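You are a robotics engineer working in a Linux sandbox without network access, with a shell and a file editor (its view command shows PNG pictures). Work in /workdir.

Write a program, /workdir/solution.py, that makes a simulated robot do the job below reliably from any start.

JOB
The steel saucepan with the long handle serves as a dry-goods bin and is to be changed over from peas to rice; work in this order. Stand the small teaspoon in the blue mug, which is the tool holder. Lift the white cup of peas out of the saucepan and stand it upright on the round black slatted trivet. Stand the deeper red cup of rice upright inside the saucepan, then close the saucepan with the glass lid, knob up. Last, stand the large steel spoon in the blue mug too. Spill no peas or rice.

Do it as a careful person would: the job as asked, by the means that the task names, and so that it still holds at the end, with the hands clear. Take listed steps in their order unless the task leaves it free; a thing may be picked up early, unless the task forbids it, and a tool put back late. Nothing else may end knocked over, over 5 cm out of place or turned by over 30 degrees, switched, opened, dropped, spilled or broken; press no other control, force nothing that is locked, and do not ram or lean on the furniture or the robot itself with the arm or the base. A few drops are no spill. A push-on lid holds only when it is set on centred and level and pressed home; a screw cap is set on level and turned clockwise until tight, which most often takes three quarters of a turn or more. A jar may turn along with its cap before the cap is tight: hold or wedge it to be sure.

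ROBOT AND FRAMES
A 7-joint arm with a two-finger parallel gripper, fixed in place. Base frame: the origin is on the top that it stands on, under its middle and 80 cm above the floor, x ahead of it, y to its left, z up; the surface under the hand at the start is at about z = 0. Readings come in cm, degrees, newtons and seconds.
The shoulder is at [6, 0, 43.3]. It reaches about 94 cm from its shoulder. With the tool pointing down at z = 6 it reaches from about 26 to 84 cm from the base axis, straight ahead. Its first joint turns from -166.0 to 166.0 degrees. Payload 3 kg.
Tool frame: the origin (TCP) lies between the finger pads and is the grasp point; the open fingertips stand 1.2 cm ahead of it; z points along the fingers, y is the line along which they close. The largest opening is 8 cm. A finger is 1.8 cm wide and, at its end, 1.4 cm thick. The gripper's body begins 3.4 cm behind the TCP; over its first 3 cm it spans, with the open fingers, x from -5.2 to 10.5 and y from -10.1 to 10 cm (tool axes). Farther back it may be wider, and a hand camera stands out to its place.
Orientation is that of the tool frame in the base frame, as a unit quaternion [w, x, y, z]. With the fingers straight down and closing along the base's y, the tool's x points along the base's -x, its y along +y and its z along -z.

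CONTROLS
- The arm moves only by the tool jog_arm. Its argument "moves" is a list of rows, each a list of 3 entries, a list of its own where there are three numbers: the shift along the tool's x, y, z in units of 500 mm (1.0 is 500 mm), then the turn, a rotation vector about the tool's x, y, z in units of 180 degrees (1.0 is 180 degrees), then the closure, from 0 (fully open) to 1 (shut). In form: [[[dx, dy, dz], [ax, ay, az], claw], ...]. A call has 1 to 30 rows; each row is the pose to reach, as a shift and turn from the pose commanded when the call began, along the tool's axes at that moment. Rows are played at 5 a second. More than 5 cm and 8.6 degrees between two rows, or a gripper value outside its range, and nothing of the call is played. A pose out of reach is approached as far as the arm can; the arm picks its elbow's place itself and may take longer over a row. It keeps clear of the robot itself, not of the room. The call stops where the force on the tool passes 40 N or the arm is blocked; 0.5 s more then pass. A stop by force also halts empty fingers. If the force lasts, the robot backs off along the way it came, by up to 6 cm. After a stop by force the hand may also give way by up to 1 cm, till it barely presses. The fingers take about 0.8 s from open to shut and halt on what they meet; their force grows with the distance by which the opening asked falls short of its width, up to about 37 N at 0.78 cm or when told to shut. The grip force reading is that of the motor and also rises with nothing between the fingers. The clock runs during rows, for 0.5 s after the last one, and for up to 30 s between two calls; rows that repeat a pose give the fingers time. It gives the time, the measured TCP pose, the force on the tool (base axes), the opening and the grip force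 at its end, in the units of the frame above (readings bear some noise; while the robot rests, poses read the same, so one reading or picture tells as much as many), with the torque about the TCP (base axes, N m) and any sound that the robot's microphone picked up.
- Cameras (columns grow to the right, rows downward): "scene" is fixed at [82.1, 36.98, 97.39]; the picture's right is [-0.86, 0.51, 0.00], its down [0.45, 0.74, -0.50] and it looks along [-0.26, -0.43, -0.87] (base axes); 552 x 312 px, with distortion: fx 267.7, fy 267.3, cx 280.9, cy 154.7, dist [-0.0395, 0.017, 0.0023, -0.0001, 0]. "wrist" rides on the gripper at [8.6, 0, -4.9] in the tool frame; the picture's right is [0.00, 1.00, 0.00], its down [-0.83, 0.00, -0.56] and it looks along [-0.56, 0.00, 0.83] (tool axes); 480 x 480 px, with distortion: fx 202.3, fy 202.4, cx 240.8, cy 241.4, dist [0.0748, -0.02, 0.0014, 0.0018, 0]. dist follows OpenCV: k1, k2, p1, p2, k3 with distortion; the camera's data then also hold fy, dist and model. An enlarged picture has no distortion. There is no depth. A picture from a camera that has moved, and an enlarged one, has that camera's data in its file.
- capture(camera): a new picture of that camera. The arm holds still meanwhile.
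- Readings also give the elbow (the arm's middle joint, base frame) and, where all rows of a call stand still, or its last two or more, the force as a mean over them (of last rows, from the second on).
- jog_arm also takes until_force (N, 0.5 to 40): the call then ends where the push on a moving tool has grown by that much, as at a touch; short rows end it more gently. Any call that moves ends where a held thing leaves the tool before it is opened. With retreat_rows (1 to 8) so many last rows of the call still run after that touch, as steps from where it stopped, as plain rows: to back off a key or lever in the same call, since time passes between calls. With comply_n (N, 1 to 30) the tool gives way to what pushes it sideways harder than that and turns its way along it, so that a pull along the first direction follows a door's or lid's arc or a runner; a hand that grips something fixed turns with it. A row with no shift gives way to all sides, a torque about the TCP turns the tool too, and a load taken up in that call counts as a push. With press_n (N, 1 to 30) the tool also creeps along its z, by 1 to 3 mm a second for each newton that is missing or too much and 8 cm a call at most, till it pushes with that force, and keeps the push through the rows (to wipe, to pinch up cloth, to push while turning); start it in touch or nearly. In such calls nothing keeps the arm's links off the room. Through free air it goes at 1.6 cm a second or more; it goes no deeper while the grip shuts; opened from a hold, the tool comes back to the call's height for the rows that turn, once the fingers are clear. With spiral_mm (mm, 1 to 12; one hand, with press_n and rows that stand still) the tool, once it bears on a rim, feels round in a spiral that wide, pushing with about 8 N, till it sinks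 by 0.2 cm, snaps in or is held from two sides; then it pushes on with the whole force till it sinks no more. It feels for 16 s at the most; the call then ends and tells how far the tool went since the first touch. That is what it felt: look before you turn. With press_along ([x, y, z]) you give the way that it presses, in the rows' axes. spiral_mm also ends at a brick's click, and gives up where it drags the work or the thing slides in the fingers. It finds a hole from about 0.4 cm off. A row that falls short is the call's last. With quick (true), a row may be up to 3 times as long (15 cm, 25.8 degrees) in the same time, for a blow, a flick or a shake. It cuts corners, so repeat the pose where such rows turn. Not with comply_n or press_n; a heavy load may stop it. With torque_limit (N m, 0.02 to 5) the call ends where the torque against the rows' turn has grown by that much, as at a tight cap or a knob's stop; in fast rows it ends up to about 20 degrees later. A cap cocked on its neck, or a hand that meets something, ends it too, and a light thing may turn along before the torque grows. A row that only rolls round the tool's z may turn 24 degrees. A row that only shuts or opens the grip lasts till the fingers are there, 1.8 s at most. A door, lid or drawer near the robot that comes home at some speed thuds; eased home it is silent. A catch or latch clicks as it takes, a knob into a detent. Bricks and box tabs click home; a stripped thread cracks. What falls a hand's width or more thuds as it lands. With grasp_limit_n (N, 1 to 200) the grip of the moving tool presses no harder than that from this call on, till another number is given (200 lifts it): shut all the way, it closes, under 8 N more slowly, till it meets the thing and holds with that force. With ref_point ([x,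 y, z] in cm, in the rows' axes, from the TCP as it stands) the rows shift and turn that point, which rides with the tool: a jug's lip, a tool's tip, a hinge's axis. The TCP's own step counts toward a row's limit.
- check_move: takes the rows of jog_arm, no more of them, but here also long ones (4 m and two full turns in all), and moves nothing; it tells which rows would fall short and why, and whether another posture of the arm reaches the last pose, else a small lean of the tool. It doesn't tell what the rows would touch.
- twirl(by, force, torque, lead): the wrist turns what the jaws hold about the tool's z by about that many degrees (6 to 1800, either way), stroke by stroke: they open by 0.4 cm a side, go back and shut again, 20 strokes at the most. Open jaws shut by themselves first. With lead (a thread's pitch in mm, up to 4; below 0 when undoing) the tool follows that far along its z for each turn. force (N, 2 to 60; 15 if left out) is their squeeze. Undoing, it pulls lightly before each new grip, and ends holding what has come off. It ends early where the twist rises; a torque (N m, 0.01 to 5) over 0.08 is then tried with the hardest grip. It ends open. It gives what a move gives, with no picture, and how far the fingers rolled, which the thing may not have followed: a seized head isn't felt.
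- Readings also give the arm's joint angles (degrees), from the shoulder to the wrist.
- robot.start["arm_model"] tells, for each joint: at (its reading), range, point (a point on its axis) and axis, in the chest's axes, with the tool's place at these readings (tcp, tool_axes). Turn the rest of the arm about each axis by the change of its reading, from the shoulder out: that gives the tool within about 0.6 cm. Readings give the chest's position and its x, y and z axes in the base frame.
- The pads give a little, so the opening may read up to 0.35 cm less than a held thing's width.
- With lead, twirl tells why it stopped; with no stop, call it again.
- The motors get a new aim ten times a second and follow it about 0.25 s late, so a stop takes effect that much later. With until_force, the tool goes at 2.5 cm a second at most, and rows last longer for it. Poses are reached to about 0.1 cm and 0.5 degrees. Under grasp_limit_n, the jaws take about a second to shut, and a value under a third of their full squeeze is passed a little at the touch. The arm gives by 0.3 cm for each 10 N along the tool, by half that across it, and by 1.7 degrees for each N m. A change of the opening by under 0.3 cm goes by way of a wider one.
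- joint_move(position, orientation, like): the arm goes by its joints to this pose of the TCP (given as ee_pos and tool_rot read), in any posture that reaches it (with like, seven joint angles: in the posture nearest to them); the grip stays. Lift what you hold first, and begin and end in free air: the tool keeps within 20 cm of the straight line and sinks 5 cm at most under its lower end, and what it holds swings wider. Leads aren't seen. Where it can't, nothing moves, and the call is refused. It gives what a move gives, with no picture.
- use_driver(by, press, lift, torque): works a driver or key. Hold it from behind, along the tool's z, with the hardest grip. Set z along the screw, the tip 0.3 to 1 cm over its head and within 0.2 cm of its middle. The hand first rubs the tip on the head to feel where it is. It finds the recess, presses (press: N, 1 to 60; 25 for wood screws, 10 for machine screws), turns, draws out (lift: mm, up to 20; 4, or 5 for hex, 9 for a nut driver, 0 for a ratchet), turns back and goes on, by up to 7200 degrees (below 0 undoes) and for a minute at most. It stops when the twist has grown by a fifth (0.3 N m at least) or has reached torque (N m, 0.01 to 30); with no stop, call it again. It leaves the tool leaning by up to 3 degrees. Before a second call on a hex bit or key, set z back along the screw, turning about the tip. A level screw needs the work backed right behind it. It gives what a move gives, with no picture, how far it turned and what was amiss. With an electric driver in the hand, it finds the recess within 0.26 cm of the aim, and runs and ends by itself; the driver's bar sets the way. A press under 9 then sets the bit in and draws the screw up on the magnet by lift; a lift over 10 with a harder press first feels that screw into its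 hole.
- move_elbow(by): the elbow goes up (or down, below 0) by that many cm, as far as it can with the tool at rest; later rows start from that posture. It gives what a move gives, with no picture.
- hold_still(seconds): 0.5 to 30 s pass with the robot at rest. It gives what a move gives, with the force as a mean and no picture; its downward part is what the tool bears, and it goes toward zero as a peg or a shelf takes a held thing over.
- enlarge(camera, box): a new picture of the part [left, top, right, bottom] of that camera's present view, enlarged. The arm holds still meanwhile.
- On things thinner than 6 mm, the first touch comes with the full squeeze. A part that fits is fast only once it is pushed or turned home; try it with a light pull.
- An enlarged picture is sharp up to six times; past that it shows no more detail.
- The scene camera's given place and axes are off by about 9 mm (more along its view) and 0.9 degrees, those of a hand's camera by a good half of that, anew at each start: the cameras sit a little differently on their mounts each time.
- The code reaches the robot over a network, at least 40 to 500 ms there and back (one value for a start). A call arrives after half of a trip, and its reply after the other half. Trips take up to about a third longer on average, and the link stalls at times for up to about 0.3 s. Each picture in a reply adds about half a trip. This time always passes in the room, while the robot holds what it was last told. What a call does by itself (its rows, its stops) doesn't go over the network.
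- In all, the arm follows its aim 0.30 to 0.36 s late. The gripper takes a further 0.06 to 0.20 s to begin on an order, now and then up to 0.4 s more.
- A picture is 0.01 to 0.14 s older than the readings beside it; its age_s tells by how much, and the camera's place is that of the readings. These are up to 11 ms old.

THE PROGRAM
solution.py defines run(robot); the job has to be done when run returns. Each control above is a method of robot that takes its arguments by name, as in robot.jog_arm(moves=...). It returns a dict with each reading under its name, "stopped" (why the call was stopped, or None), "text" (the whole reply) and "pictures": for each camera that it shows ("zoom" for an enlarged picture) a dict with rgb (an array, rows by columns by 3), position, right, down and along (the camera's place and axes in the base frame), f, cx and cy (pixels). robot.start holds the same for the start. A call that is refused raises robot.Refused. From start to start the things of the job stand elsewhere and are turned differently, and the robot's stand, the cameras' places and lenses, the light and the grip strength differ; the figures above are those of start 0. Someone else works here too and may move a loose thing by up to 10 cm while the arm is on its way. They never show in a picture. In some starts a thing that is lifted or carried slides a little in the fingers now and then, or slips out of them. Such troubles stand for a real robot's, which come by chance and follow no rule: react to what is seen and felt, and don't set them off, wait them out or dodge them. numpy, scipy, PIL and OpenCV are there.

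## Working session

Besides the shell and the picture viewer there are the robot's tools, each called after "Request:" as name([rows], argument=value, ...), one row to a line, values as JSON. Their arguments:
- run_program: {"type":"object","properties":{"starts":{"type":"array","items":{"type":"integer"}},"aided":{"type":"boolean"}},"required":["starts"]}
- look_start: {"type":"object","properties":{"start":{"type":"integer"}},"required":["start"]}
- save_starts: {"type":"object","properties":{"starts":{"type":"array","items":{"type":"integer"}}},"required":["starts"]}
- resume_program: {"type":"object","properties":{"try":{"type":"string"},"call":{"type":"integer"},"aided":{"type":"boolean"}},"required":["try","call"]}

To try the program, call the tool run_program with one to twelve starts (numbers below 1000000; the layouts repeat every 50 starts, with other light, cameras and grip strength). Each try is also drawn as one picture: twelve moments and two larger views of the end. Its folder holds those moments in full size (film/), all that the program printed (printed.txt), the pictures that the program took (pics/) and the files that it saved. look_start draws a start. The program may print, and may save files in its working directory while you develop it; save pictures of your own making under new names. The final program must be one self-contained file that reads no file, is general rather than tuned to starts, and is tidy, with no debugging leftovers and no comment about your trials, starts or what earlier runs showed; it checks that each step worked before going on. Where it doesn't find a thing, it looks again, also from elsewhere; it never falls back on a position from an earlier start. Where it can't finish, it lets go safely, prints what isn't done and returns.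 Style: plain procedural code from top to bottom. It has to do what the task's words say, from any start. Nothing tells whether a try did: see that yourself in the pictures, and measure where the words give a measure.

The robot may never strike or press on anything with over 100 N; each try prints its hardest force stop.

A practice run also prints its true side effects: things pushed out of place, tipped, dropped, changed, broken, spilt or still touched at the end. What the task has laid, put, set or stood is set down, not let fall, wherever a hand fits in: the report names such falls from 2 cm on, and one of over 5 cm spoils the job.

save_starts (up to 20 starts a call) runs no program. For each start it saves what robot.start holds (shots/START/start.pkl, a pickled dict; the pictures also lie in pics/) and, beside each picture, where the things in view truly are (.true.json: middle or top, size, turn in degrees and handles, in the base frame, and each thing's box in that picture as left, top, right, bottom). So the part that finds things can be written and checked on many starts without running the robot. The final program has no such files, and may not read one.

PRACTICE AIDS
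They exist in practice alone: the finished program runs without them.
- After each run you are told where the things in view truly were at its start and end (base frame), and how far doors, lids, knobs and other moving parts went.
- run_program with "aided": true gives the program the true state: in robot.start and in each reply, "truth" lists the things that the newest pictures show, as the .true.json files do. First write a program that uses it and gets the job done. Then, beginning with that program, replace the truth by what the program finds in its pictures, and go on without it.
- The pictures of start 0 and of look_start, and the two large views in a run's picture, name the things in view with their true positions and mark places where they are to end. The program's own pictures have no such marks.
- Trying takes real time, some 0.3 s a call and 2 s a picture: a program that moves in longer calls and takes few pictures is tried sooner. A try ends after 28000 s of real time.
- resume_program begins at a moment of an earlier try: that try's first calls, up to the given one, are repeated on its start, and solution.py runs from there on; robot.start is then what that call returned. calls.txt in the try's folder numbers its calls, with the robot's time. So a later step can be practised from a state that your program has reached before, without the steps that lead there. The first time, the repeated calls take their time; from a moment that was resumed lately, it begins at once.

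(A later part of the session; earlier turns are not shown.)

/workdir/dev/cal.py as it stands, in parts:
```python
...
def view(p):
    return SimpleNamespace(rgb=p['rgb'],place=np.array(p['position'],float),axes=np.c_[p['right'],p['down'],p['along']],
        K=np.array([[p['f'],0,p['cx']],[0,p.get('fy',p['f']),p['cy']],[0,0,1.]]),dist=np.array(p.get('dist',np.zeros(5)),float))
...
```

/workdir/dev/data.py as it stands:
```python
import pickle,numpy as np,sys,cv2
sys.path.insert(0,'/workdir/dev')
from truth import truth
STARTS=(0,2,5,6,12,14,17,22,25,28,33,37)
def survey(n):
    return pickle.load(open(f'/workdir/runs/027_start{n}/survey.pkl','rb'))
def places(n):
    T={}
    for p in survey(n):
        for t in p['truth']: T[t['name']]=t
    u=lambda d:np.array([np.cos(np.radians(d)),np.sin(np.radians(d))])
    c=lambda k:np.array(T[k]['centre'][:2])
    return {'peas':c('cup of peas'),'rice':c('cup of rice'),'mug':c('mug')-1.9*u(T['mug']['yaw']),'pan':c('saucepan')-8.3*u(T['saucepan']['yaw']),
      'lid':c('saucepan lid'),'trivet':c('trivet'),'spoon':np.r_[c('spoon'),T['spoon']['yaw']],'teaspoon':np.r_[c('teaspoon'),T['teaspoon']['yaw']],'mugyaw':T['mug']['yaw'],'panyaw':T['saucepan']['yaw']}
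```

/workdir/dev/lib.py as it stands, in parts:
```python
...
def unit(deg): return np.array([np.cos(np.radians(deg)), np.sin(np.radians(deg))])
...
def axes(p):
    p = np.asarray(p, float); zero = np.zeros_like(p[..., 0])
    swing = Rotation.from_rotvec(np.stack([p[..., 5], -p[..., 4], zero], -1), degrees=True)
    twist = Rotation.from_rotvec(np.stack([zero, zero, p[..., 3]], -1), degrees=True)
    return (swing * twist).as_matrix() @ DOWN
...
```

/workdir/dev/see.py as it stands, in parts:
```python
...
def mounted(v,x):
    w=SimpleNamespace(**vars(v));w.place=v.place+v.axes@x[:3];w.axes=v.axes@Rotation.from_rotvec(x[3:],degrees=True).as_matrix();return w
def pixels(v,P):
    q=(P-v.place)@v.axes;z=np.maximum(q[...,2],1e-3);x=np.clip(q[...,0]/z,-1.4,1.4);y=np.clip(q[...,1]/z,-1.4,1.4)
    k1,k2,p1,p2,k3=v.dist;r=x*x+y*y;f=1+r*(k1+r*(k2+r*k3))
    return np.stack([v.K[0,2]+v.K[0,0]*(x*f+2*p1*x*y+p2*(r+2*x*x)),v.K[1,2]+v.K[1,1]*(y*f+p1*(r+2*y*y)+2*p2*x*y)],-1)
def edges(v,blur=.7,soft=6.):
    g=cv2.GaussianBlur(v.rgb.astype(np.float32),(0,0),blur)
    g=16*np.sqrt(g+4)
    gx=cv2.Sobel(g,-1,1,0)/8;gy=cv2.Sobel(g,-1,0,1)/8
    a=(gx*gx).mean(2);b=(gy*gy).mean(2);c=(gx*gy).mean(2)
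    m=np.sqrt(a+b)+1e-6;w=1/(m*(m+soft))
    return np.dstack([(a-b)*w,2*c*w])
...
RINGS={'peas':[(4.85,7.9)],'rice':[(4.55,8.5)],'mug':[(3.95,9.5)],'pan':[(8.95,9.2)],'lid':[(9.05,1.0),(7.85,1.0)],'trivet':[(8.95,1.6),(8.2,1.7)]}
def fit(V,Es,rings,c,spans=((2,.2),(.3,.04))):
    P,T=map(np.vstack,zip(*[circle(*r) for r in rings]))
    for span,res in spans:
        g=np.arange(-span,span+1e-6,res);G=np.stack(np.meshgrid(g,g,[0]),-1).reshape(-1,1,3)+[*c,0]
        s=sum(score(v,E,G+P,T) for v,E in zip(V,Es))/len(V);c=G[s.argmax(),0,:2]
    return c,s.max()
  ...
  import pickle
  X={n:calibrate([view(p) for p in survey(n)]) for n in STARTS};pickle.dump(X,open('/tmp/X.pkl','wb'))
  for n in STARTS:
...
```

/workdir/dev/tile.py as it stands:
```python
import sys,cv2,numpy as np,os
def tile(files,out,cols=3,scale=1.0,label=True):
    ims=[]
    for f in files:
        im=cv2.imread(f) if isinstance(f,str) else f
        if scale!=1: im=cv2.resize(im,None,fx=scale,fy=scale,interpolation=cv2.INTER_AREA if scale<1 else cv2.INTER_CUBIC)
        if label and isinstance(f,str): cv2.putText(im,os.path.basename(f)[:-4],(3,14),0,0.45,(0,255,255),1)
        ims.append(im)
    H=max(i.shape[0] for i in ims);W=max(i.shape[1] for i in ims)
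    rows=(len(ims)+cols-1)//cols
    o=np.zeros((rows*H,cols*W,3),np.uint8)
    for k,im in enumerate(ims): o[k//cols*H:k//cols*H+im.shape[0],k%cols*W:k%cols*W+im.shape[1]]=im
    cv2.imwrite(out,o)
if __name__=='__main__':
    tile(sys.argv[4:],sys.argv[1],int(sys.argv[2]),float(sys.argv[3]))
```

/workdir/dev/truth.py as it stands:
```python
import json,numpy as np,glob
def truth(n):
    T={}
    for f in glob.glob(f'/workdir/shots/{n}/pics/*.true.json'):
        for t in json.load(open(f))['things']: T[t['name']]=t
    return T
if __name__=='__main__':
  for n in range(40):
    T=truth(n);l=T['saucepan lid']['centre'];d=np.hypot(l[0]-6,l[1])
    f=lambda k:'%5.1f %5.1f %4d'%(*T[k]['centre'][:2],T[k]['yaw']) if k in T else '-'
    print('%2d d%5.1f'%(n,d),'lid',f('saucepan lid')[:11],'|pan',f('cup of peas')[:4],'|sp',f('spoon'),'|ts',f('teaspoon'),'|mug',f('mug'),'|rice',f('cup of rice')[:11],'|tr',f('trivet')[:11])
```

View /workdir/dev/a.png

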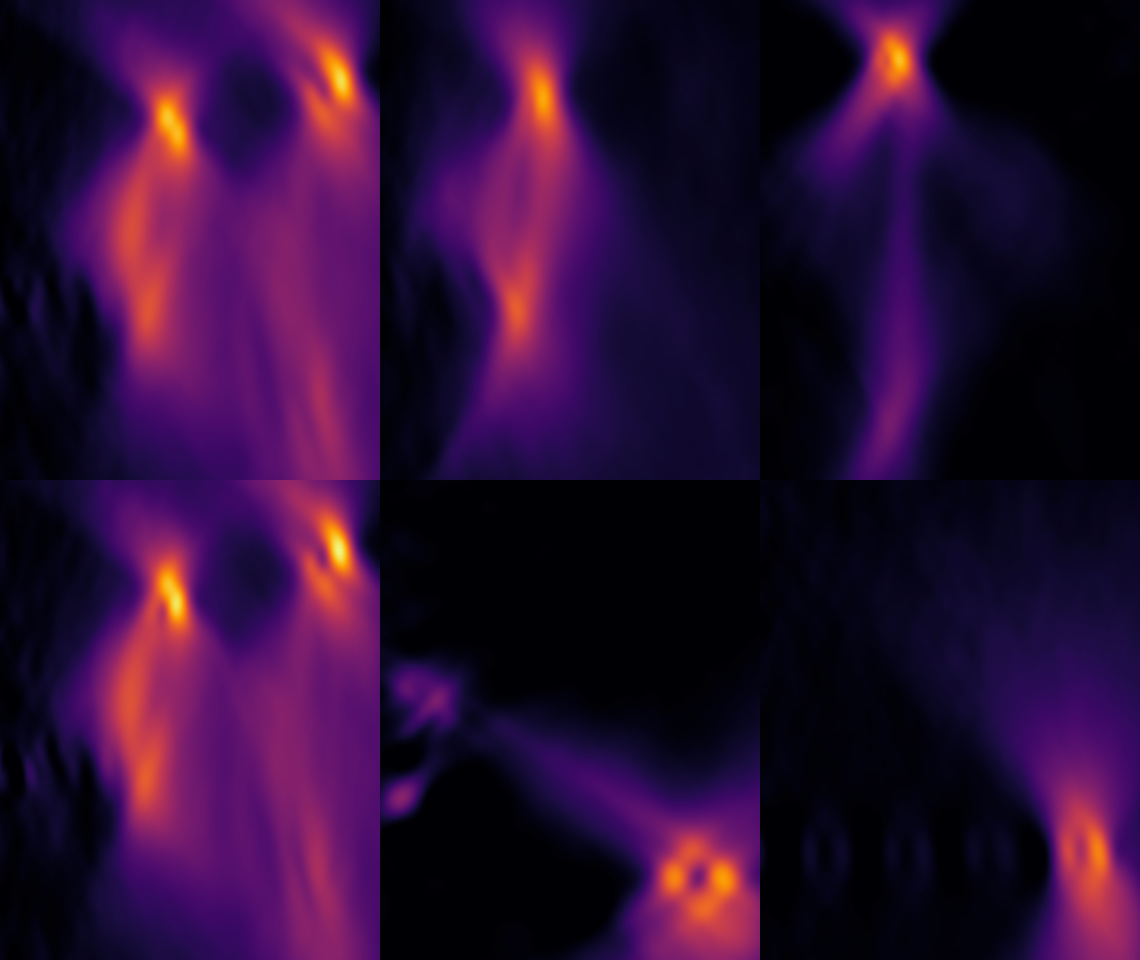

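```bash
cd /workdir
sed -i "s/^RINGS=.*/RINGS={'peas':[(4.85,7.9)],'rice':[(4.55,8.5)],'mug':[(3.95,9.5)],'pan':[(8.95,9.2)],'lid':[(9.05,1.0),(7.85,1.0)],'trivet':[(8.95,1.6),(8.2,1.7)]}/" dev/see.py
cat > /tmp/c2.py <<'E'
import sys;sys.path.insert(0,'/workdir/dev')
from see import *
X=pickle.load(open('/tmp/X.pkl','rb'))
def drop(v,ray,z):
    d=v.axes@ray;return (v.place+d*(z-v.place[2])/d[2])[:2]
def ringcal(V0,Es,L,x,spans):
    obs=[];names=list(RINGS)
    for i,v0 in enumerate(V0):
        v=mounted(v0,x)
        for k,name in enumerate(names):
            c,s=fit([v],[Es[i]],RINGS[name],L[name],spans)
            z=RINGS[name][0][1]
            if s>.5: obs.append((i,k,z,(np.r_[c,z]-v.place)@v.axes))
    def miss(y):
        W=[mounted(v,y[:6]) for v in V0];out=[]
        for i,k,z,ray in obs:
            d=(np.r_[y[6+2*k:8+2*k],z]-W[i].place)@W[i].axes
            out+=list(202*np.cross(d/np.linalg.norm(d),ray/np.linalg.norm(ray)))
        return np.r_[out,y[:6]*.3]
    y=least_squares(miss,np.r_[x,np.ravel([L[n] for n in names])],loss='cauchy',f_scale=.5).x
    return y[:6],len(obs)
err={0:[],1:[]};X2={}
for n in STARTS:
    V0=[view(p) for p in survey(n)];Es=[edges(v) for v in V0];L=places(n)
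    x,m=ringcal(V0,Es,L,np.zeros(6),((2.5,.2),(.3,.04)));x,m=ringcal(V0,Es,L,x,((1,.2),(.3,.04)));X2[n]=x
    print(n,m,np.round(X[n],2),np.round(x,2))
    for j,xx in enumerate((X[n],x)):
        for v0,E in zip(V0,Es):
            v=mounted(v0,xx)
            for k,name in enumerate(RINGS):
                c,s=fit([v],[E],RINGS[name],L[name],((1,.2),(.3,.04)))
                e=(c-L[name]);a=np.radians(-90-L['panyaw']);e=np.array([[np.cos(a),-np.sin(a)],[np.sin(a),np.cos(a)]])@e
                if s>.5 and np.linalg.norm(v.place-[*c,0])<62: err[j].append((k,*e))
pickle.dump(X2,open('/tmp/X2.pkl','wb'))
for j in err:
    e=np.array(err[j])
    for k,name in enumerate(RINGS):
        f=e[e[:,0]==k,1:];print(j,name,len(f),np.round(f.mean(0),2),np.round(f.std(0),2),np.round(abs(f-f.mean(0)).max(0),2))
E
python3 /tmp/c2.py
```

```text
0 30 [ 0.16  0.14 -0.15  0.25 -0.08 -0.47] [ 0.15  0.2  -0.17  0.3  -0.05 -0.47]
2 29 [ 0.54 -0.28 -0.05  0.12 -0.    0.3 ] [ 0.58 -0.32 -0.04  0.09 -0.05  0.27]
5 28 [-0.33 -0.08 -0.25  0.41 -0.27  0.04] [-0.35 -0.08 -0.3   0.4  -0.27  0.03]
6 29 [ 0.33  0.33 -0.35  0.16  0.12  0.06] [ 0.38  0.4  -0.41  0.2   0.07  0.05]
12 30 [ 0.06  0.34 -0.11 -0.13  0.18 -0.16] [ 0.08  0.33 -0.12 -0.16  0.15 -0.08]
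14 28 [-0.34 -0.23  0.59  0.64  0.52  0.03] [-0.3  -0.22  0.56  0.62  0.49  0.01]
17 30 [-0.1   0.13 -0.09  0.2  -0.39  0.14] [-0.07  0.13 -0.17  0.14 -0.42  0.11]
22 29 [ 0.2   0.1   0.73 -0.02 -0.23 -0.83] [ 0.14  0.11  0.66 -0.01 -0.19 -0.79]
25 30 [-0.03  0.22  0.32  0.63  0.88  0.43] [0.04 0.33 0.1  0.7  0.8  0.43]
28 28 [ 0.12 -0.07 -1.02 -0.5   0.17 -0.24] [ 0.09 -0.08 -1.14 -0.56  0.19 -0.32]
33 29 [-0.15  0.02 -0.32  0.27  0.05  0.25] [-0.19  0.13 -0.34  0.37  0.08  0.3 ]
37 29 [-0.38  0.3   0.64 -0.76 -0.29  0.21] [-0.41  0.48  0.32 -0.7  -0.27  0.24]
0 peas 51 [-0.03  0.11] [0.08 0.09] [0.27 0.41]
0 rice 50 [0.03 0.13] [0.09 0.11] [0.31 0.47]
0 mug 37 [-0.06  0.01] [0.09 0.12] [0.32 0.29]
0 pan 52 [-0.02  0.08] [0.07 0.07] [0.24 0.18]
0 lid 11 [-0.02  0.05] [0.07 0.08] [0.12 0.2 ]
0 trivet 47 [0.12 0.1 ] [0.08 0.11] [0.3  0.48]
1 peas 51 [-0.02  0.09] [0.06 0.09] [0.16 0.43]
1 rice 50 [0.02 0.11] [0.05 0.09] [0.12 0.33]
1 mug 37 [-0.04 -0.  ] [0.06 0.1 ] [0.14 0.3 ]
1 pan 52 [-0.01  0.06] [0.05 0.06] [0.13 0.12]
1 lid 11 [-0.    0.05] [0.06 0.08] [0.1  0.15]
1 trivet 47 [0.1  0.11] [0.06 0.08] [0.12 0.29]
```

```bash
cd /workdir
cat > /tmp/f.py <<'E'
import sys;sys.path.insert(0,'/workdir/dev')
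from see import *;from tile import tile
X=pickle.load(open('/tmp/X2.pkl','rb'));ims=[]
for n in (0,2,17,28):
    V=[mounted(view(p),X[n]) for p in survey(n)];L=places(n)
    G=np.stack(np.meshgrid(np.arange(-45,55,.16)+L['pan'][0],np.arange(22,-30,-.16),[.8]),-1)[:,:,0]
    W=[];F=0;N=0
    for v in V:
        uv=pixels(v,G).astype(np.float32);im=cv2.remap(v.rgb,uv[...,0],uv[...,1],cv2.INTER_LINEAR).astype(np.float32)
        ok=(uv.min(-1)>2)&(uv[...,0]<477)&(uv[...,1]<440)
        F=F+edges(SimpleNamespace(rgb=im),.7,3)*cv2.erode(ok.astype(np.uint8),np.ones((5,5)))[...,None];N=N+ok
        im[~ok]=np.nan;W.append(im)
    m=np.nan_to_num(np.nanmedian(W,0))[:,:,::-1];ims.append((255*(m/255)**.7).astype(np.uint8))
    F=F/np.maximum(N,1)[...,None];h=np.dstack([np.degrees(np.arctan2(F[...,1],F[...,0]))/2%180,200+0*N,np.clip(np.hypot(F[...,0],F[...,1])*400,0,255)]).astype(np.uint8)
    ims.append(cv2.cvtColor(h,cv2.COLOR_HSV2BGR))
tile(ims,'dev/a.png',2)
E
python3 /tmp/f.py 2>&1 | grep -v -i warn
```

```text
(no output)
```

View /workdir/dev/a.png

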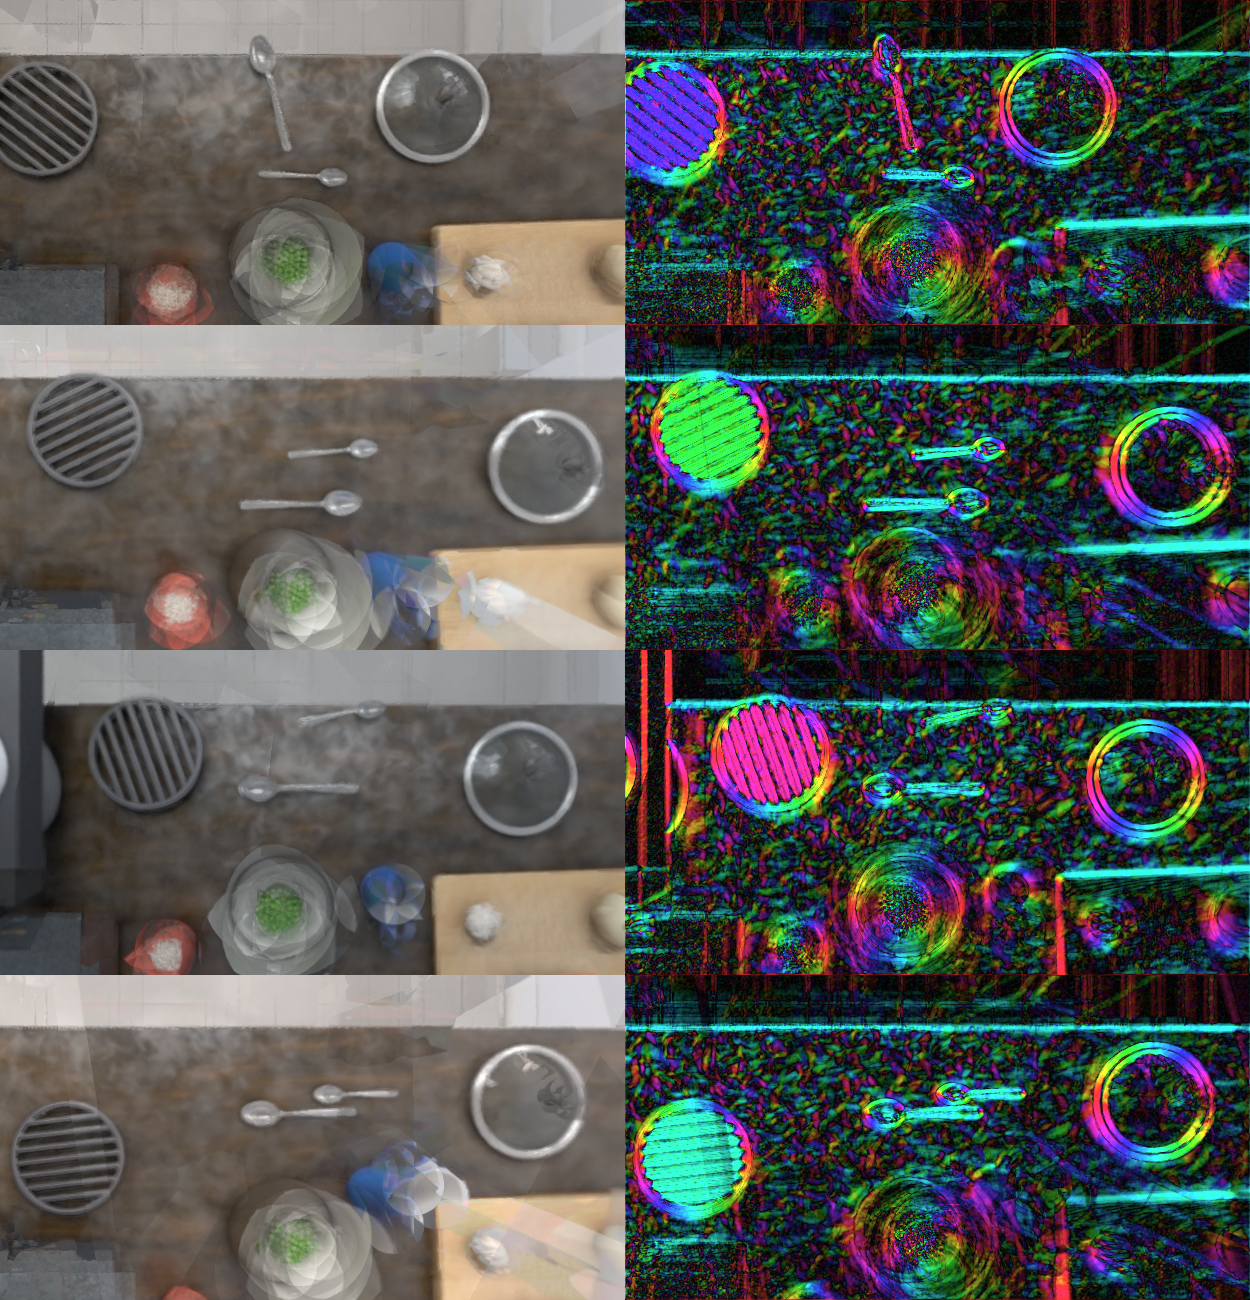

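```bash
cd /workdir; cat > /tmp/g.py <<'E'
import sys;sys.path.insert(0,'/workdir/dev')
from see import *;from tile import tile
X=pickle.load(open('/tmp/X2.pkl','rb'));ims=[]
prof={'spoon':([-9.45,-7.5,-5.5,-4,-2,0,2.5,3.6,9.45],[.2,.15,.35,.6,.95,1.35,1.65,1.4,1.35]),'teaspoon':([-7,-5.5,-3,-1,0,1.7,2.6,7],[.15,.1,.3,.7,.9,1.25,1.0,.9])}
for k in prof:
  acc=0;F=0;N=0
  for n in STARTS:
    V=[mounted(view(p),X[n]) for p in survey(n)];L=places(n)[k];u=unit(L[2]);w=unit(L[2]+90)
    a,b=np.meshgrid(np.arange(-11,11,.02),np.arange(3,-3,-.02));G=np.dstack([L[:2]+a[...,None]*u+b[...,None]*w,np.interp(a,*prof[k])])
    for v in V:
        if np.linalg.norm(v.place-[*L[:2],0])>58: continue
        uv=pixels(v,G).astype(np.float32)
        if uv.min()<2 or uv[...,0].max()>477 or uv[...,1].max()>300: continue
        im=cv2.remap(v.rgb,uv[...,0],uv[...,1],cv2.INTER_CUBIC).astype(np.float32);acc=acc+im;N+=1
        F=F+cv2.remap(np.linalg.norm(edges(v),axis=2),uv[...,0],uv[...,1],cv2.INTER_CUBIC)
  for im in (np.clip(acc/N*1.5,0,255).astype(np.uint8),cv2.cvtColor(np.clip(F/N*400,0,255).astype(np.uint8),cv2.COLOR_GRAY2BGR)):
    for x in range(-10,11): im[::6,int((x+11)*50)]=(0,255,0);cv2.putText(im,str(x),(int((x+11)*50)+2,12),0,.4,(0,255,255))
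    for y in range(-2,3): im[int((3-y)*50),::6]=(0,255,0)
    ims.append(im)
  print(N)
tile(ims,'dev/a.png',1)
E
python3 /tmp/g.py
```

```text
35
30
```

View /workdir/dev/a.png

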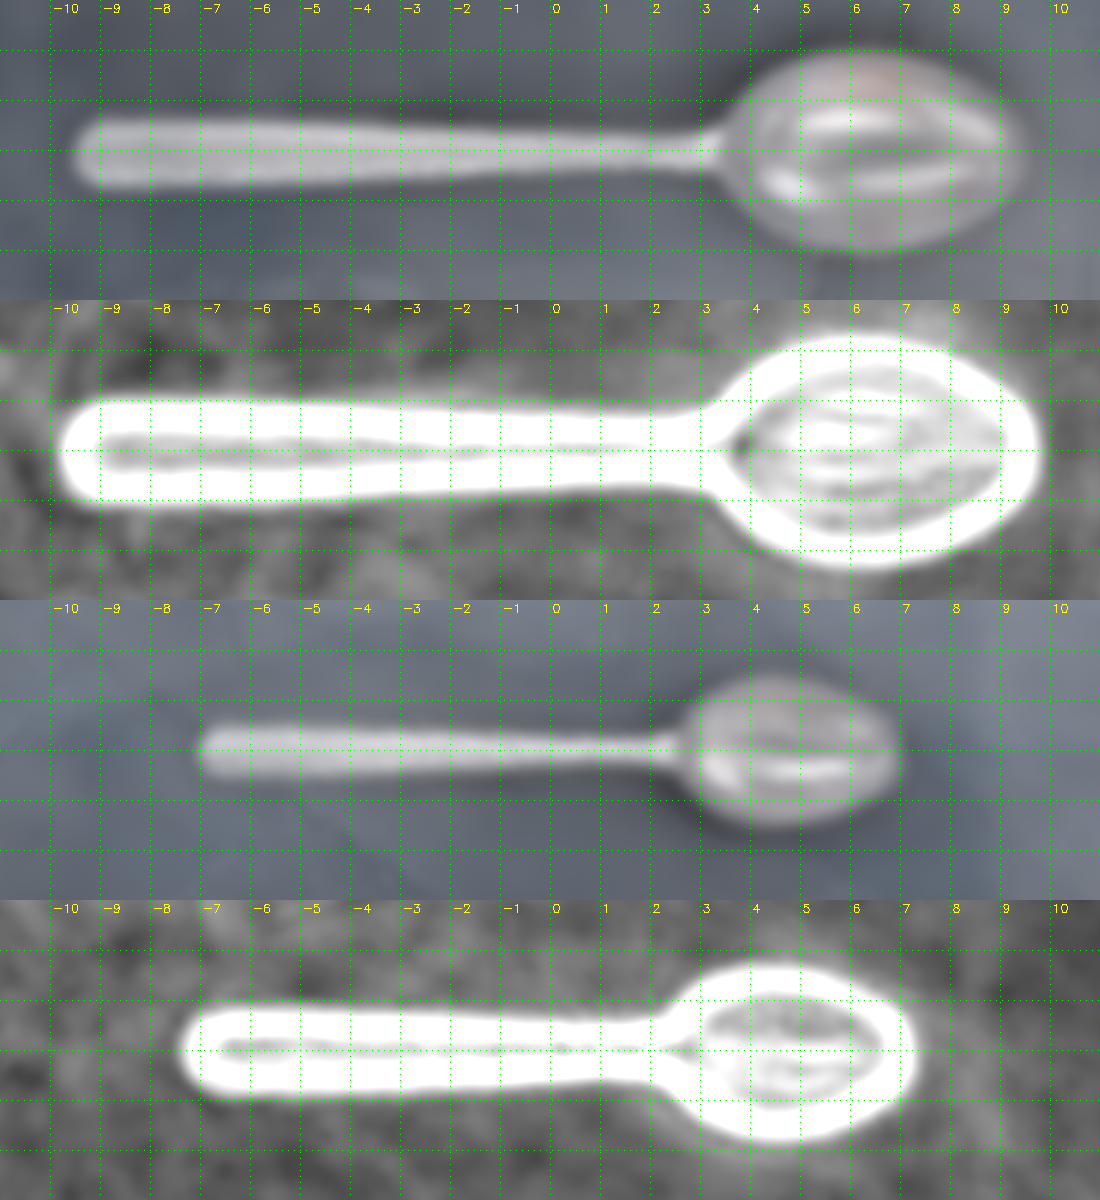

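```bash
cd /workdir; mkdir -p dev/parts
cat > dev/parts/1_geometry.py <<'E'
"""Change a saucepan over from peas to rice.

Lengths are in cm, angles in degrees, forces in N. A tool pose is [x, y, z, yaw, lean x, lean y]: the tool points
down, is turned by the yaw (the hand camera then lies opposite to that bearing) and is swung so that its fingers
point the way of the lean. The spot of a thing is [x, y, z of its foot, yaw].
"""
from itertools import product
from types import SimpleNamespace

import cv2
import numpy as np
from scipy.optimize import least_squares
from scipy.spatial.transform import Rotation


class Trouble(Exception):
    """A step of the job could not be done."""


# ---------------------------------------------------------------- geometry

DOWN = np.diag([-1.0, 1.0, -1.0])
UP = np.array([0.0, 0.0, 1.0])


def unit(angle):
    """The level unit vector(s) of that bearing."""
    angle = np.radians(angle)
    return np.stack([np.cos(angle), np.sin(angle), np.zeros_like(angle)], -1)


def bearing(vector):
    return np.degrees(np.arctan2(vector[..., 1], vector[..., 0]))


def span(vector):
    """The level length of the vector(s)."""
    return np.hypot(vector[..., 0], vector[..., 1])


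def wrap(angle):
    return (angle + 180.0) % 360.0 - 180.0


def turning(axis, angle):
    return Rotation.from_rotvec(np.multiply(axis, angle), degrees=True).as_matrix()


def pose(place, yaw, lean=(0.0, 0.0)):
    return np.array([*place[:3], yaw, *lean[:2]], float)


def shifted(tool, shift):
    return tool + np.r_[shift, 0.0, 0.0, 0.0]


def axes(tool):
    """The tool's x, y and z axes as the columns of a matrix."""
    return turning([tool[5], -tool[4], 0.0], 1.0) @ turning(UP, tool[3]) @ DOWN


def pose_with_axes(place, frame, yaw_near):
    lean = unit(bearing(frame[:, 2])) * np.degrees(np.arccos(np.clip(-frame[2, 2], -1, 1)))
    twist = turning([lean[1], -lean[0], 0.0], -1.0) @ frame @ DOWN
    return pose(place, yaw_near + wrap(bearing(twist[:, 0]) - yaw_near), lean)


def placed(points, spots):
    """Points of a thing in the base frame, for one spot or for each of several."""
    spots = np.asarray(spots, float)[..., None, :]
    ahead, left = unit(spots[..., 3]), unit(spots[..., 3] + 90)
    return spots[..., :3] + points[:, :1] * ahead + points[:, 1:2] * left + points[:, 2:] * UP


def ring(radius, height, count=72):
    return radius * unit(np.linspace(0, 360, count + 1)) + height * UP


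def subdivided(points, parts):
    steps = np.linspace(0, len(points) - 1, parts * (len(points) - 1) + 1)
    return np.stack([np.interp(steps, np.arange(len(points)), column) for column in np.transpose(points)], -1)


# ---------------------------------------------------------------- the things of the job

SPOON_SIDE = np.array([(-9.5, 0, 0.2), (-9.4, 0.4, 0.2), (-9, 0.62, 0.2), (-7.5, 0.63, 0.15), (-6, 0.62, 0.3),
                       (-4, 0.56, 0.6), (-2, 0.47, 0.95), (0, 0.38, 1.35), (2, 0.34, 1.6), (3.3, 0.45, 1.45),
                       (4, 1.35, 1.4), (5, 1.87, 1.4), (6.2, 2.02, 1.4), (7.5, 1.8, 1.38), (8.6, 1.25, 1.35),
                       (9.3, 0.6, 1.35), (9.47, 0, 1.35)])
SPOON_EDGE = subdivided(np.vstack([SPOON_SIDE, SPOON_SIDE[-2::-1] * [1, -1, 1]]), 3)
SPOON_SCALE = {"large spoon": 1.0, "teaspoon": 0.74}
OUTLINES = {
    "pea cup": [ring(4.85, 7.4)],
    "rice cup": [ring(4.55, 8.5)],
    "mug": [ring(3.95, 9.5)],
    "saucepan": [ring(8.95, 9.2)],
    "lid": [ring(9.05, 1.0), ring(7.85, 1.0)],
    "trivet": [ring(8.95, 1.6), ring(8.2, 1.7)],
    "cooking pot": [ring(12.3, 23.8)],
    "large spoon": [SPOON_EDGE],
    "teaspoon": [SPOON_EDGE * SPOON_SCALE["teaspoon"]],
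}
COLOUR_CHANNEL = {"rice cup": 0, "pea cup": 1, "mug": 2}
PAN_FLOOR = 0.5
E
cat > dev/parts/2_vision.py <<'E'


# ---------------------------------------------------------------- vision

CELL = 0.25


def mounted(view, mount):
    """Set the view's camera to its given place and axes, corrected by the mount's shift and turn."""
    given = np.stack([view.given["right"], view.given["down"], view.given["along"]], 1)
    view.place = view.given["position"] + given @ mount[:3]
    view.axes = given @ turning(mount[3:], 1.0)
    return view


def read_view(picture, mount):
    """A picture with its edges (strength, at twice the angle of the normal) and its red, green and blue parts."""
    rgb = cv2.GaussianBlur(picture["rgb"].astype(np.float32), (0, 0), 0.7)
    tone = 2 * np.sqrt(rgb + 4)
    slope = cv2.Sobel(tone, -1, 1, 0) + 1j * cv2.Sobel(tone, -1, 0, 1)
    size = np.sqrt(np.mean(abs(slope) ** 2, 2)) + 1e-6
    edges = np.mean(slope ** 2, 2) / (size * (size + 6))
    others = np.maximum(np.roll(rgb, 1, 2), np.roll(rgb, 2, 2))
    colours = rgb > np.float32([1.7, 1.2, 1.4]) * others + 4
    layers = np.dstack([edges.real, edges.imag, np.ones_like(size)]).astype(np.float32)
    layers[440:] = 0    # the gripper's own body
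    return mounted(SimpleNamespace(given=picture, layers=layers, colours=colours.astype(np.float32)), mount)


def pixels(view, points):
    """Where points show in the picture, as column + i * row."""
    seen = (points - view.place) @ view.axes
    x, y = (np.clip(seen[..., k] / np.maximum(seen[..., 2], 1e-3), -1.4, 1.4) for k in (0, 1))
    lens = view.given
    k1, k2, p1, p2, k3 = lens["dist"]
    r = x * x + y * y
    swell = 1 + r * (k1 + r * (k2 + r * k3))
    return (lens["cx"] + lens["f"] * (x * swell + 2 * p1 * x * y + p2 * (r + 2 * x * x))
            + 1j * (lens["cy"] + lens["fy"] * (y * swell + 2 * p2 * x * y + p1 * (r + 2 * y * y))))


def sample(image, at):
    return cv2.remap(image, at.real.astype(np.float32), at.imag.astype(np.float32), cv2.INTER_LINEAR)


def agreement(views, curves):
    """How well curves (each: trials x points x 3) run along the pictures' edges, from -1 to 1 for each trial."""
    total = count = full = 0
    for view, curve in product(views, curves):
        at = pixels(view, curve)
        found = sample(view.layers, (at[:, 1:] + at[:, :-1]) / 2)
        normal = -np.exp(2j * np.angle(np.diff(at)))
        total = total + np.sum(found[..., 0] * normal.real + found[..., 1] * normal.imag, 1)
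        count = count + np.sum(found[..., 2], 1)
        full += at.shape[1]
    return total / np.maximum(count, 0.7 * full)


def climb(views, curves_of, start, steps, first=3):
    """The parameters near start whose curves agree best with the views, and that agreement."""
    best = np.array(start, float)
    for scale, count in ((1, first), (0.5, 2), (0.25, 2), (0.12, 2)):
        offsets = product(*[np.arange(-count, count + 1) * step * scale if step else [0] for step in steps])
        trials = best + np.array(list(offsets))
        scores = agreement(views, curves_of(trials))
        best = trials[scores.argmax()]
    return best, scores.max()


def refine(views, name, spot, first=3):
    steps = (0.2, 0.2, 0, 1.5 if name in SPOON_SCALE else 0)
    return climb(views, lambda spots: [placed(curve, spots) for curve in OUTLINES[name]], spot, steps, first)


def level_grid(centre, half, height):
    ticks = np.arange(-round(half / CELL), round(half / CELL) + 1) * CELL
    return np.stack(np.broadcast_arrays(centre[0] + ticks, centre[1] + ticks[:, None], height), -1)


def edges_from_above(views, grid):
    """The edges of all views, laid onto a level grid."""
    total = count = 0
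    for view in views:
        at = pixels(view, grid)
        found = sample(view.layers, at)
        normal = np.sqrt(found[..., 0] + 1j * found[..., 1])
        per_y, per_x = np.gradient(at)
        level = np.arctan2((normal.conj() * per_y).real, (normal.conj() * per_x).real)
        total = total + abs(normal) ** 2 * np.exp(2j * level)
        count = count + found[..., 2]
    field = total / np.maximum(count, 0.7 * len(views))
    return cv2.GaussianBlur(np.dstack([field.real, field.imag]).astype(np.float32), (0, 0), 0.7)


def colour_share(views, name, grid):
    """How much of the thing's colour the views show around each cell of the grid."""
    share = np.mean([sample(view.colours, pixels(view, grid))[..., COLOUR_CHANNEL[name]] for view in views], 0)
    return cv2.GaussianBlur(share, (0, 0), 2.5 / CELL)


def search(views, name, around, half, taken=()):
    """The best spot for a thing within half of a spot, and its agreement; taken lists (place, radius) to leave out."""
    curves = OUTLINES[name]
    rim = int(span(curves[0]).max() / CELL) + 2
    grid = level_grid(around, half + rim * CELL, around[2] + curves[0][:, 2].mean())
    field = edges_from_above(views, grid)
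    for place, radius in taken:
        field[span(grid - place) < radius] = 0
    grid = grid[rim:-rim, rim:-rim]
    scores, yaws = np.full(grid.shape[:2], -1, np.float32), np.zeros(grid.shape[:2])
    for yaw in range(0, 360, 4) if name in SPOON_SCALE else [0]:
        stencil = np.zeros((2 * rim + 1, 2 * rim + 1, 2), np.float32)
        for curve in curves:
            curve = placed(curve, [0, 0, 0, yaw])
            column, row = np.rint((curve[1:, :2] + curve[:-1, :2]).T / 2 / CELL).astype(int) + rim
            np.add.at(stencil, (row, column), -unit(2 * bearing(np.diff(curve, axis=0)))[:, :2] / len(curve))
        match = cv2.matchTemplate(field, stencil, cv2.TM_CCORR) / len(curves)
        yaws[match > scores] = yaw
        scores = np.maximum(scores, match)
    if name in COLOUR_CHANNEL:
        scores *= np.minimum(1, colour_share(views, name, grid - 4 * UP) / 0.15)
    fits = []
    for _ in range(4):
        cell = np.unravel_index(scores.argmax(), scores.shape)
        if scores[cell] > 0.1 or not fits:
            fits.append(refine(views, name, [*grid[cell][:2], around[2], yaws[cell]]))
        scores[span(grid - grid[cell]) < 1.5] = -1
    return max(fits, key=lambda fit: fit[1])


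def calibrate(views, spots, mount, first):
    """The mount of the hand camera with which all views see the round things at the same spots."""
    sightings = []
    for view, (index, name) in product(views, enumerate(spots)):
        spot, score = refine([view], name, spots[name], first)
        if score > 0.45:
            height = spot[2] + OUTLINES[name][0][0, 2]
            sightings.append((view, index, height, pixels(view, np.r_[spot[:2], height])))

    def misses(guess):
        for view in views:
            mounted(view, guess[:6])
        centres = guess[6:].reshape(-1, 2)
        off = np.array([pixels(view, np.r_[centres[k], height]) - at for view, k, height, at in sightings])
        return np.r_[off.real, off.imag, 0.3 * guess[:6]]

    guess = np.r_[mount, np.ravel([spot[:2] for spot in spots.values()])]
    for tolerance in (2.0, 0.5):
        guess = least_squares(misses, guess, loss="cauchy", f_scale=tolerance).x
    misses(guess)
    for spot, centre in zip(spots.values(), guess[6:].reshape(-1, 2)):
        spot[:2] = centre
    return guess[:6]
E
cat > dev/t_see.py <<'E'
import sys,time;sys.path.insert(0,'/workdir/dev')
from data import *
for f in ('1_geometry','2_vision'): exec(open(f'/workdir/dev/parts/{f}.py').read())
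KEY={'pea cup':'peas','rice cup':'rice','mug':'mug','saucepan':'pan','lid':'lid','trivet':'trivet','large spoon':'spoon','teaspoon':'teaspoon'}
for n in map(int,sys.argv[1:]) if sys.argv[1:] else STARTS:
    t0=time.time();L=places(n);mount=np.zeros(6)
    views=[read_view(p,mount) for p in survey(n)]
    b0=bearing(views[1].place)-15;mid=np.r_[65*unit(b0),0]
    spots={};sc={}
    for name in COLOUR_CHANNEL:
        grid=level_grid(mid,55,4.5);sh=colour_share(views,name,grid);spots[name]=np.r_[grid[np.unravel_index(sh.argmax(),sh.shape)][:2],0,0];sc[name]=sh.max()
    print(n,'colour',[(round(float(sc[k]),2),round(float(np.hypot(*(spots[k][:2]-L[KEY[k]]))),1)) for k in spots])
    spots['saucepan']=spots['pea cup'].copy();spots['pea cup'][2]=PAN_FLOOR
    mount=calibrate(views,spots,mount,18)
    a,sa=search(views,'trivet',mid,60);b,sb=search(views,'trivet',mid,60,[(a,10)])
    sl=[np.linalg.norm(edges_from_above(views,level_grid(c,5,1.6)).mean((0,1))) for c in (a,b)]
    if sl[0]<sl[1]: a,b=b,a
    spots['trivet']=a;spots['lid']=refine(views,'lid',b,8)[0]
    mount=calibrate(views,spots,mount,5)
    for k in spots: sc[k]=refine(views,k,spots[k])[1]
    spots['cooking pot'],sc['cooking pot']=search(views,'cooking pot',spots['saucepan'],55)
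    taken=[(spots[k],span(OUTLINES[k][0]).max()+.3) for k in ('lid','trivet','saucepan')]
    for k in SPOON_SCALE:
        spots[k],sc[k]=search(views,k,mid,42,taken)
        taken+=[(p,2.3) for p in placed(np.array([[5.5,0,0],[7.3,0,0]]),spots[k])]
    print('  ',np.round(sl,2),' '.join('%s %.2f/%.2f'%(KEY[k],np.hypot(*(spots[k][:2]-L[KEY[k]][:2])),sc[k]) for k in KEY),'yaw',[round(float(wrap(spots[k][3]-L[KEY[k]][2])),1) for k in SPOON_SCALE],'pot',np.round(spots['cooking pot'][:2]-L['pan'],1),round(float(sc['cooking pot']),2),'%.1fs'%(time.time()-t0))
E
python3 dev/t_see.py
```

```text
0 colour [(0.45, 3.9), (0.52, 0.2), (0.49, 2.4)]Traceback (most recent call last):
  File "/workdir/dev/t_see.py", line 15, in <module>
    a,sa=search(views,'trivet',mid,60);b,sb=search(views,'trivet',mid,60,[(a,10)])
                                            ~~~~~~^^^^^^^^^^^^^^^^^^^^^^^^^^^^^^^^
  File "<string>", line 108, in search
ValueError: operands could not be broadcast together with shapes (555,555,3) (4,) 
```

```bash
cd /workdir; sed -i 's/field\[span(grid - place) < radius\] = 0/field[span(grid - place[:3]) < radius] = 0/; s|2.5 / CELL)|4 / CELL)|; s|grid - 4 \* UP) / 0.15|grid - 4 * UP) / 0.1|' dev/parts/2_vision.py; python3 dev/t_see.py
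```

```text
0 colour [(0.32, 1.9), (0.26, 0.2), (0.28, 2.2)]
   [0.55 0.06] peas 0.06/0.70 rice 0.09/0.73 mug 0.11/0.52 pan 0.00/0.74 lid 0.06/0.65 trivet 0.11/0.61 spoon 0.09/0.55 teaspoon 0.07/0.65 yaw [0.8, -0.1] pot [-42.4 -22.3] 0.12 26.9s
2 colour [(0.34, 3.1), (0.2, 0.3), (0.2, 1.3)]
   [0.03 0.58] peas 0.09/0.74 rice 0.12/0.66 mug 0.05/0.60 pan 0.13/0.75 lid 0.04/0.72 trivet 0.14/0.60 spoon 0.08/0.70 teaspoon 0.02/0.66 yaw [0.1, -0.7] pot [-41.8 -22.1] 0.1 20.9s
5 colour [(0.29, 2.2), (0.2, 0.2), (0.41, 1.9)]
   [0.59 0.06] peas 0.07/0.67 rice 0.11/0.64 mug 0.08/0.70 pan 0.11/0.72 lid 0.15/0.64 trivet 0.16/0.56 spoon 0.10/0.70 teaspoon 0.10/0.65 yaw [0.4, 0.4] pot [-18.6   0.4] 0.08 20.4s
6 colour [(0.26, 1.2), (0.22, 0.1), (0.29, 2.6)]
   [0.06 0.53] peas 0.18/0.63 rice 0.15/0.66 mug 0.05/0.69 pan 0.11/0.72 lid 0.15/0.68 trivet 0.22/0.56 spoon 0.14/0.69 teaspoon 0.19/0.49 yaw [-0.3, 0.1] pot [20.8  0.5] 0.09 19.2s
12 colour [(0.33, 2.2), (0.21, 0.3), (0.39, 2.3)]
   [0.04 0.54] peas 0.05/0.69 rice 0.13/0.68 mug 0.07/0.72 pan 0.03/0.74 lid 0.07/0.72 trivet 0.16/0.52 spoon 0.09/0.70 teaspoon 0.07/0.70 yaw [-0.4, 0.7] pot [ 3.3 18.7] 0.08 18.6s
14 colour [(0.31, 3.0), (0.2, 0.6), (0.21, 0.5)]
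   [0.58 0.04] peas 0.14/0.69 rice 0.17/0.61 mug 0.01/0.57 pan 0.15/0.69 lid 0.07/0.60 trivet 0.13/0.54 spoon 0.03/0.59 teaspoon 0.06/0.61 yaw [0.4, -0.4] pot [-42.5 -22.2] 0.12 18.1s
17 colour [(0.28, 2.4), (0.28, 0.1), (0.16, 1.6)]
   [0.04 0.49] peas 0.11/0.72 rice 0.13/0.63 mug 0.09/0.77 pan 0.05/0.76 lid 0.05/0.70 trivet 0.14/0.56 spoon 0.16/0.54 teaspoon 0.04/0.45 yaw [0.4, -0.2] pot [ 30.6 -17.9] 0.08 17.2s
22 colour [(0.34, 2.3), (0.22, 0.5), (0.34, 2.0)]
   [0.58 0.07] peas 0.13/0.66 rice 0.13/0.73 mug 0.11/0.71 pan 0.06/0.78 lid 0.09/0.67 trivet 0.12/0.61 spoon 0.07/0.71 teaspoon 0.04/0.52 yaw [0.1, 0.1] pot [ 9.3 -2.4] 0.07 17.0s
25 colour [(0.26, 2.5), (0.23, 0.3), (0.37, 2.4)]
   [0.59 0.05] peas 0.15/0.64 rice 0.19/0.70 mug 0.15/0.72 pan 0.12/0.71 lid 0.21/0.66 trivet 0.19/0.56 spoon 0.12/0.59 teaspoon 0.19/0.64 yaw [0.6, -0.2] pot [-6.6 -9.5] 0.08 17.7s
28 colour [(0.43, 1.0), (0.19, 0.3), (0.27, 3.1)]
   [0.03 0.57] peas 0.11/0.74 rice 0.16/0.71 mug 0.26/0.63 pan 0.17/0.78 lid 0.13/0.72 trivet 0.18/0.56 spoon 0.20/0.68 teaspoon 0.11/0.70 yaw [0.6, 0.8] pot [-42.2 -21.5] 0.09 17.4s
33 colour [(0.23, 0.5), (0.28, 0.1), (0.24, 1.9)]
   [0.52 0.07] peas 0.13/0.74 rice 0.08/0.72 mug 0.13/0.70 pan 0.09/0.78 lid 0.20/0.55 trivet 0.14/0.58 spoon 0.04/0.63 teaspoon 0.03/0.52 yaw [-0.2, -0.1] pot [-41.7 -22. ] 0.16 17.4s
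37 colour [(0.33, 1.8), (0.2, 0.5), (0.26, 2.8)]
   [0.03 0.45] peas 0.02/0.68 rice 0.06/0.71 mug 0.11/0.51 pan 0.03/0.70 lid 0.13/0.73 trivet 0.14/0.59 spoon 0.08/0.70 teaspoon 0.21/0.61 yaw [0.4, -0.8] pot [-41.8 -21.8] 0.12 18.3s
```

```bash
cd /workdir
python3 - <<'E'
import sys;sys.path.insert(0,'dev')
from tile import tile
import cv2
tile([cv2.imread(f'shots/{n}/pics/000_scene.png')[:200,150:450] for n in (0,11,25,28)],'dev/a.png',2,2.2)
E
```

```text
(no output)
```

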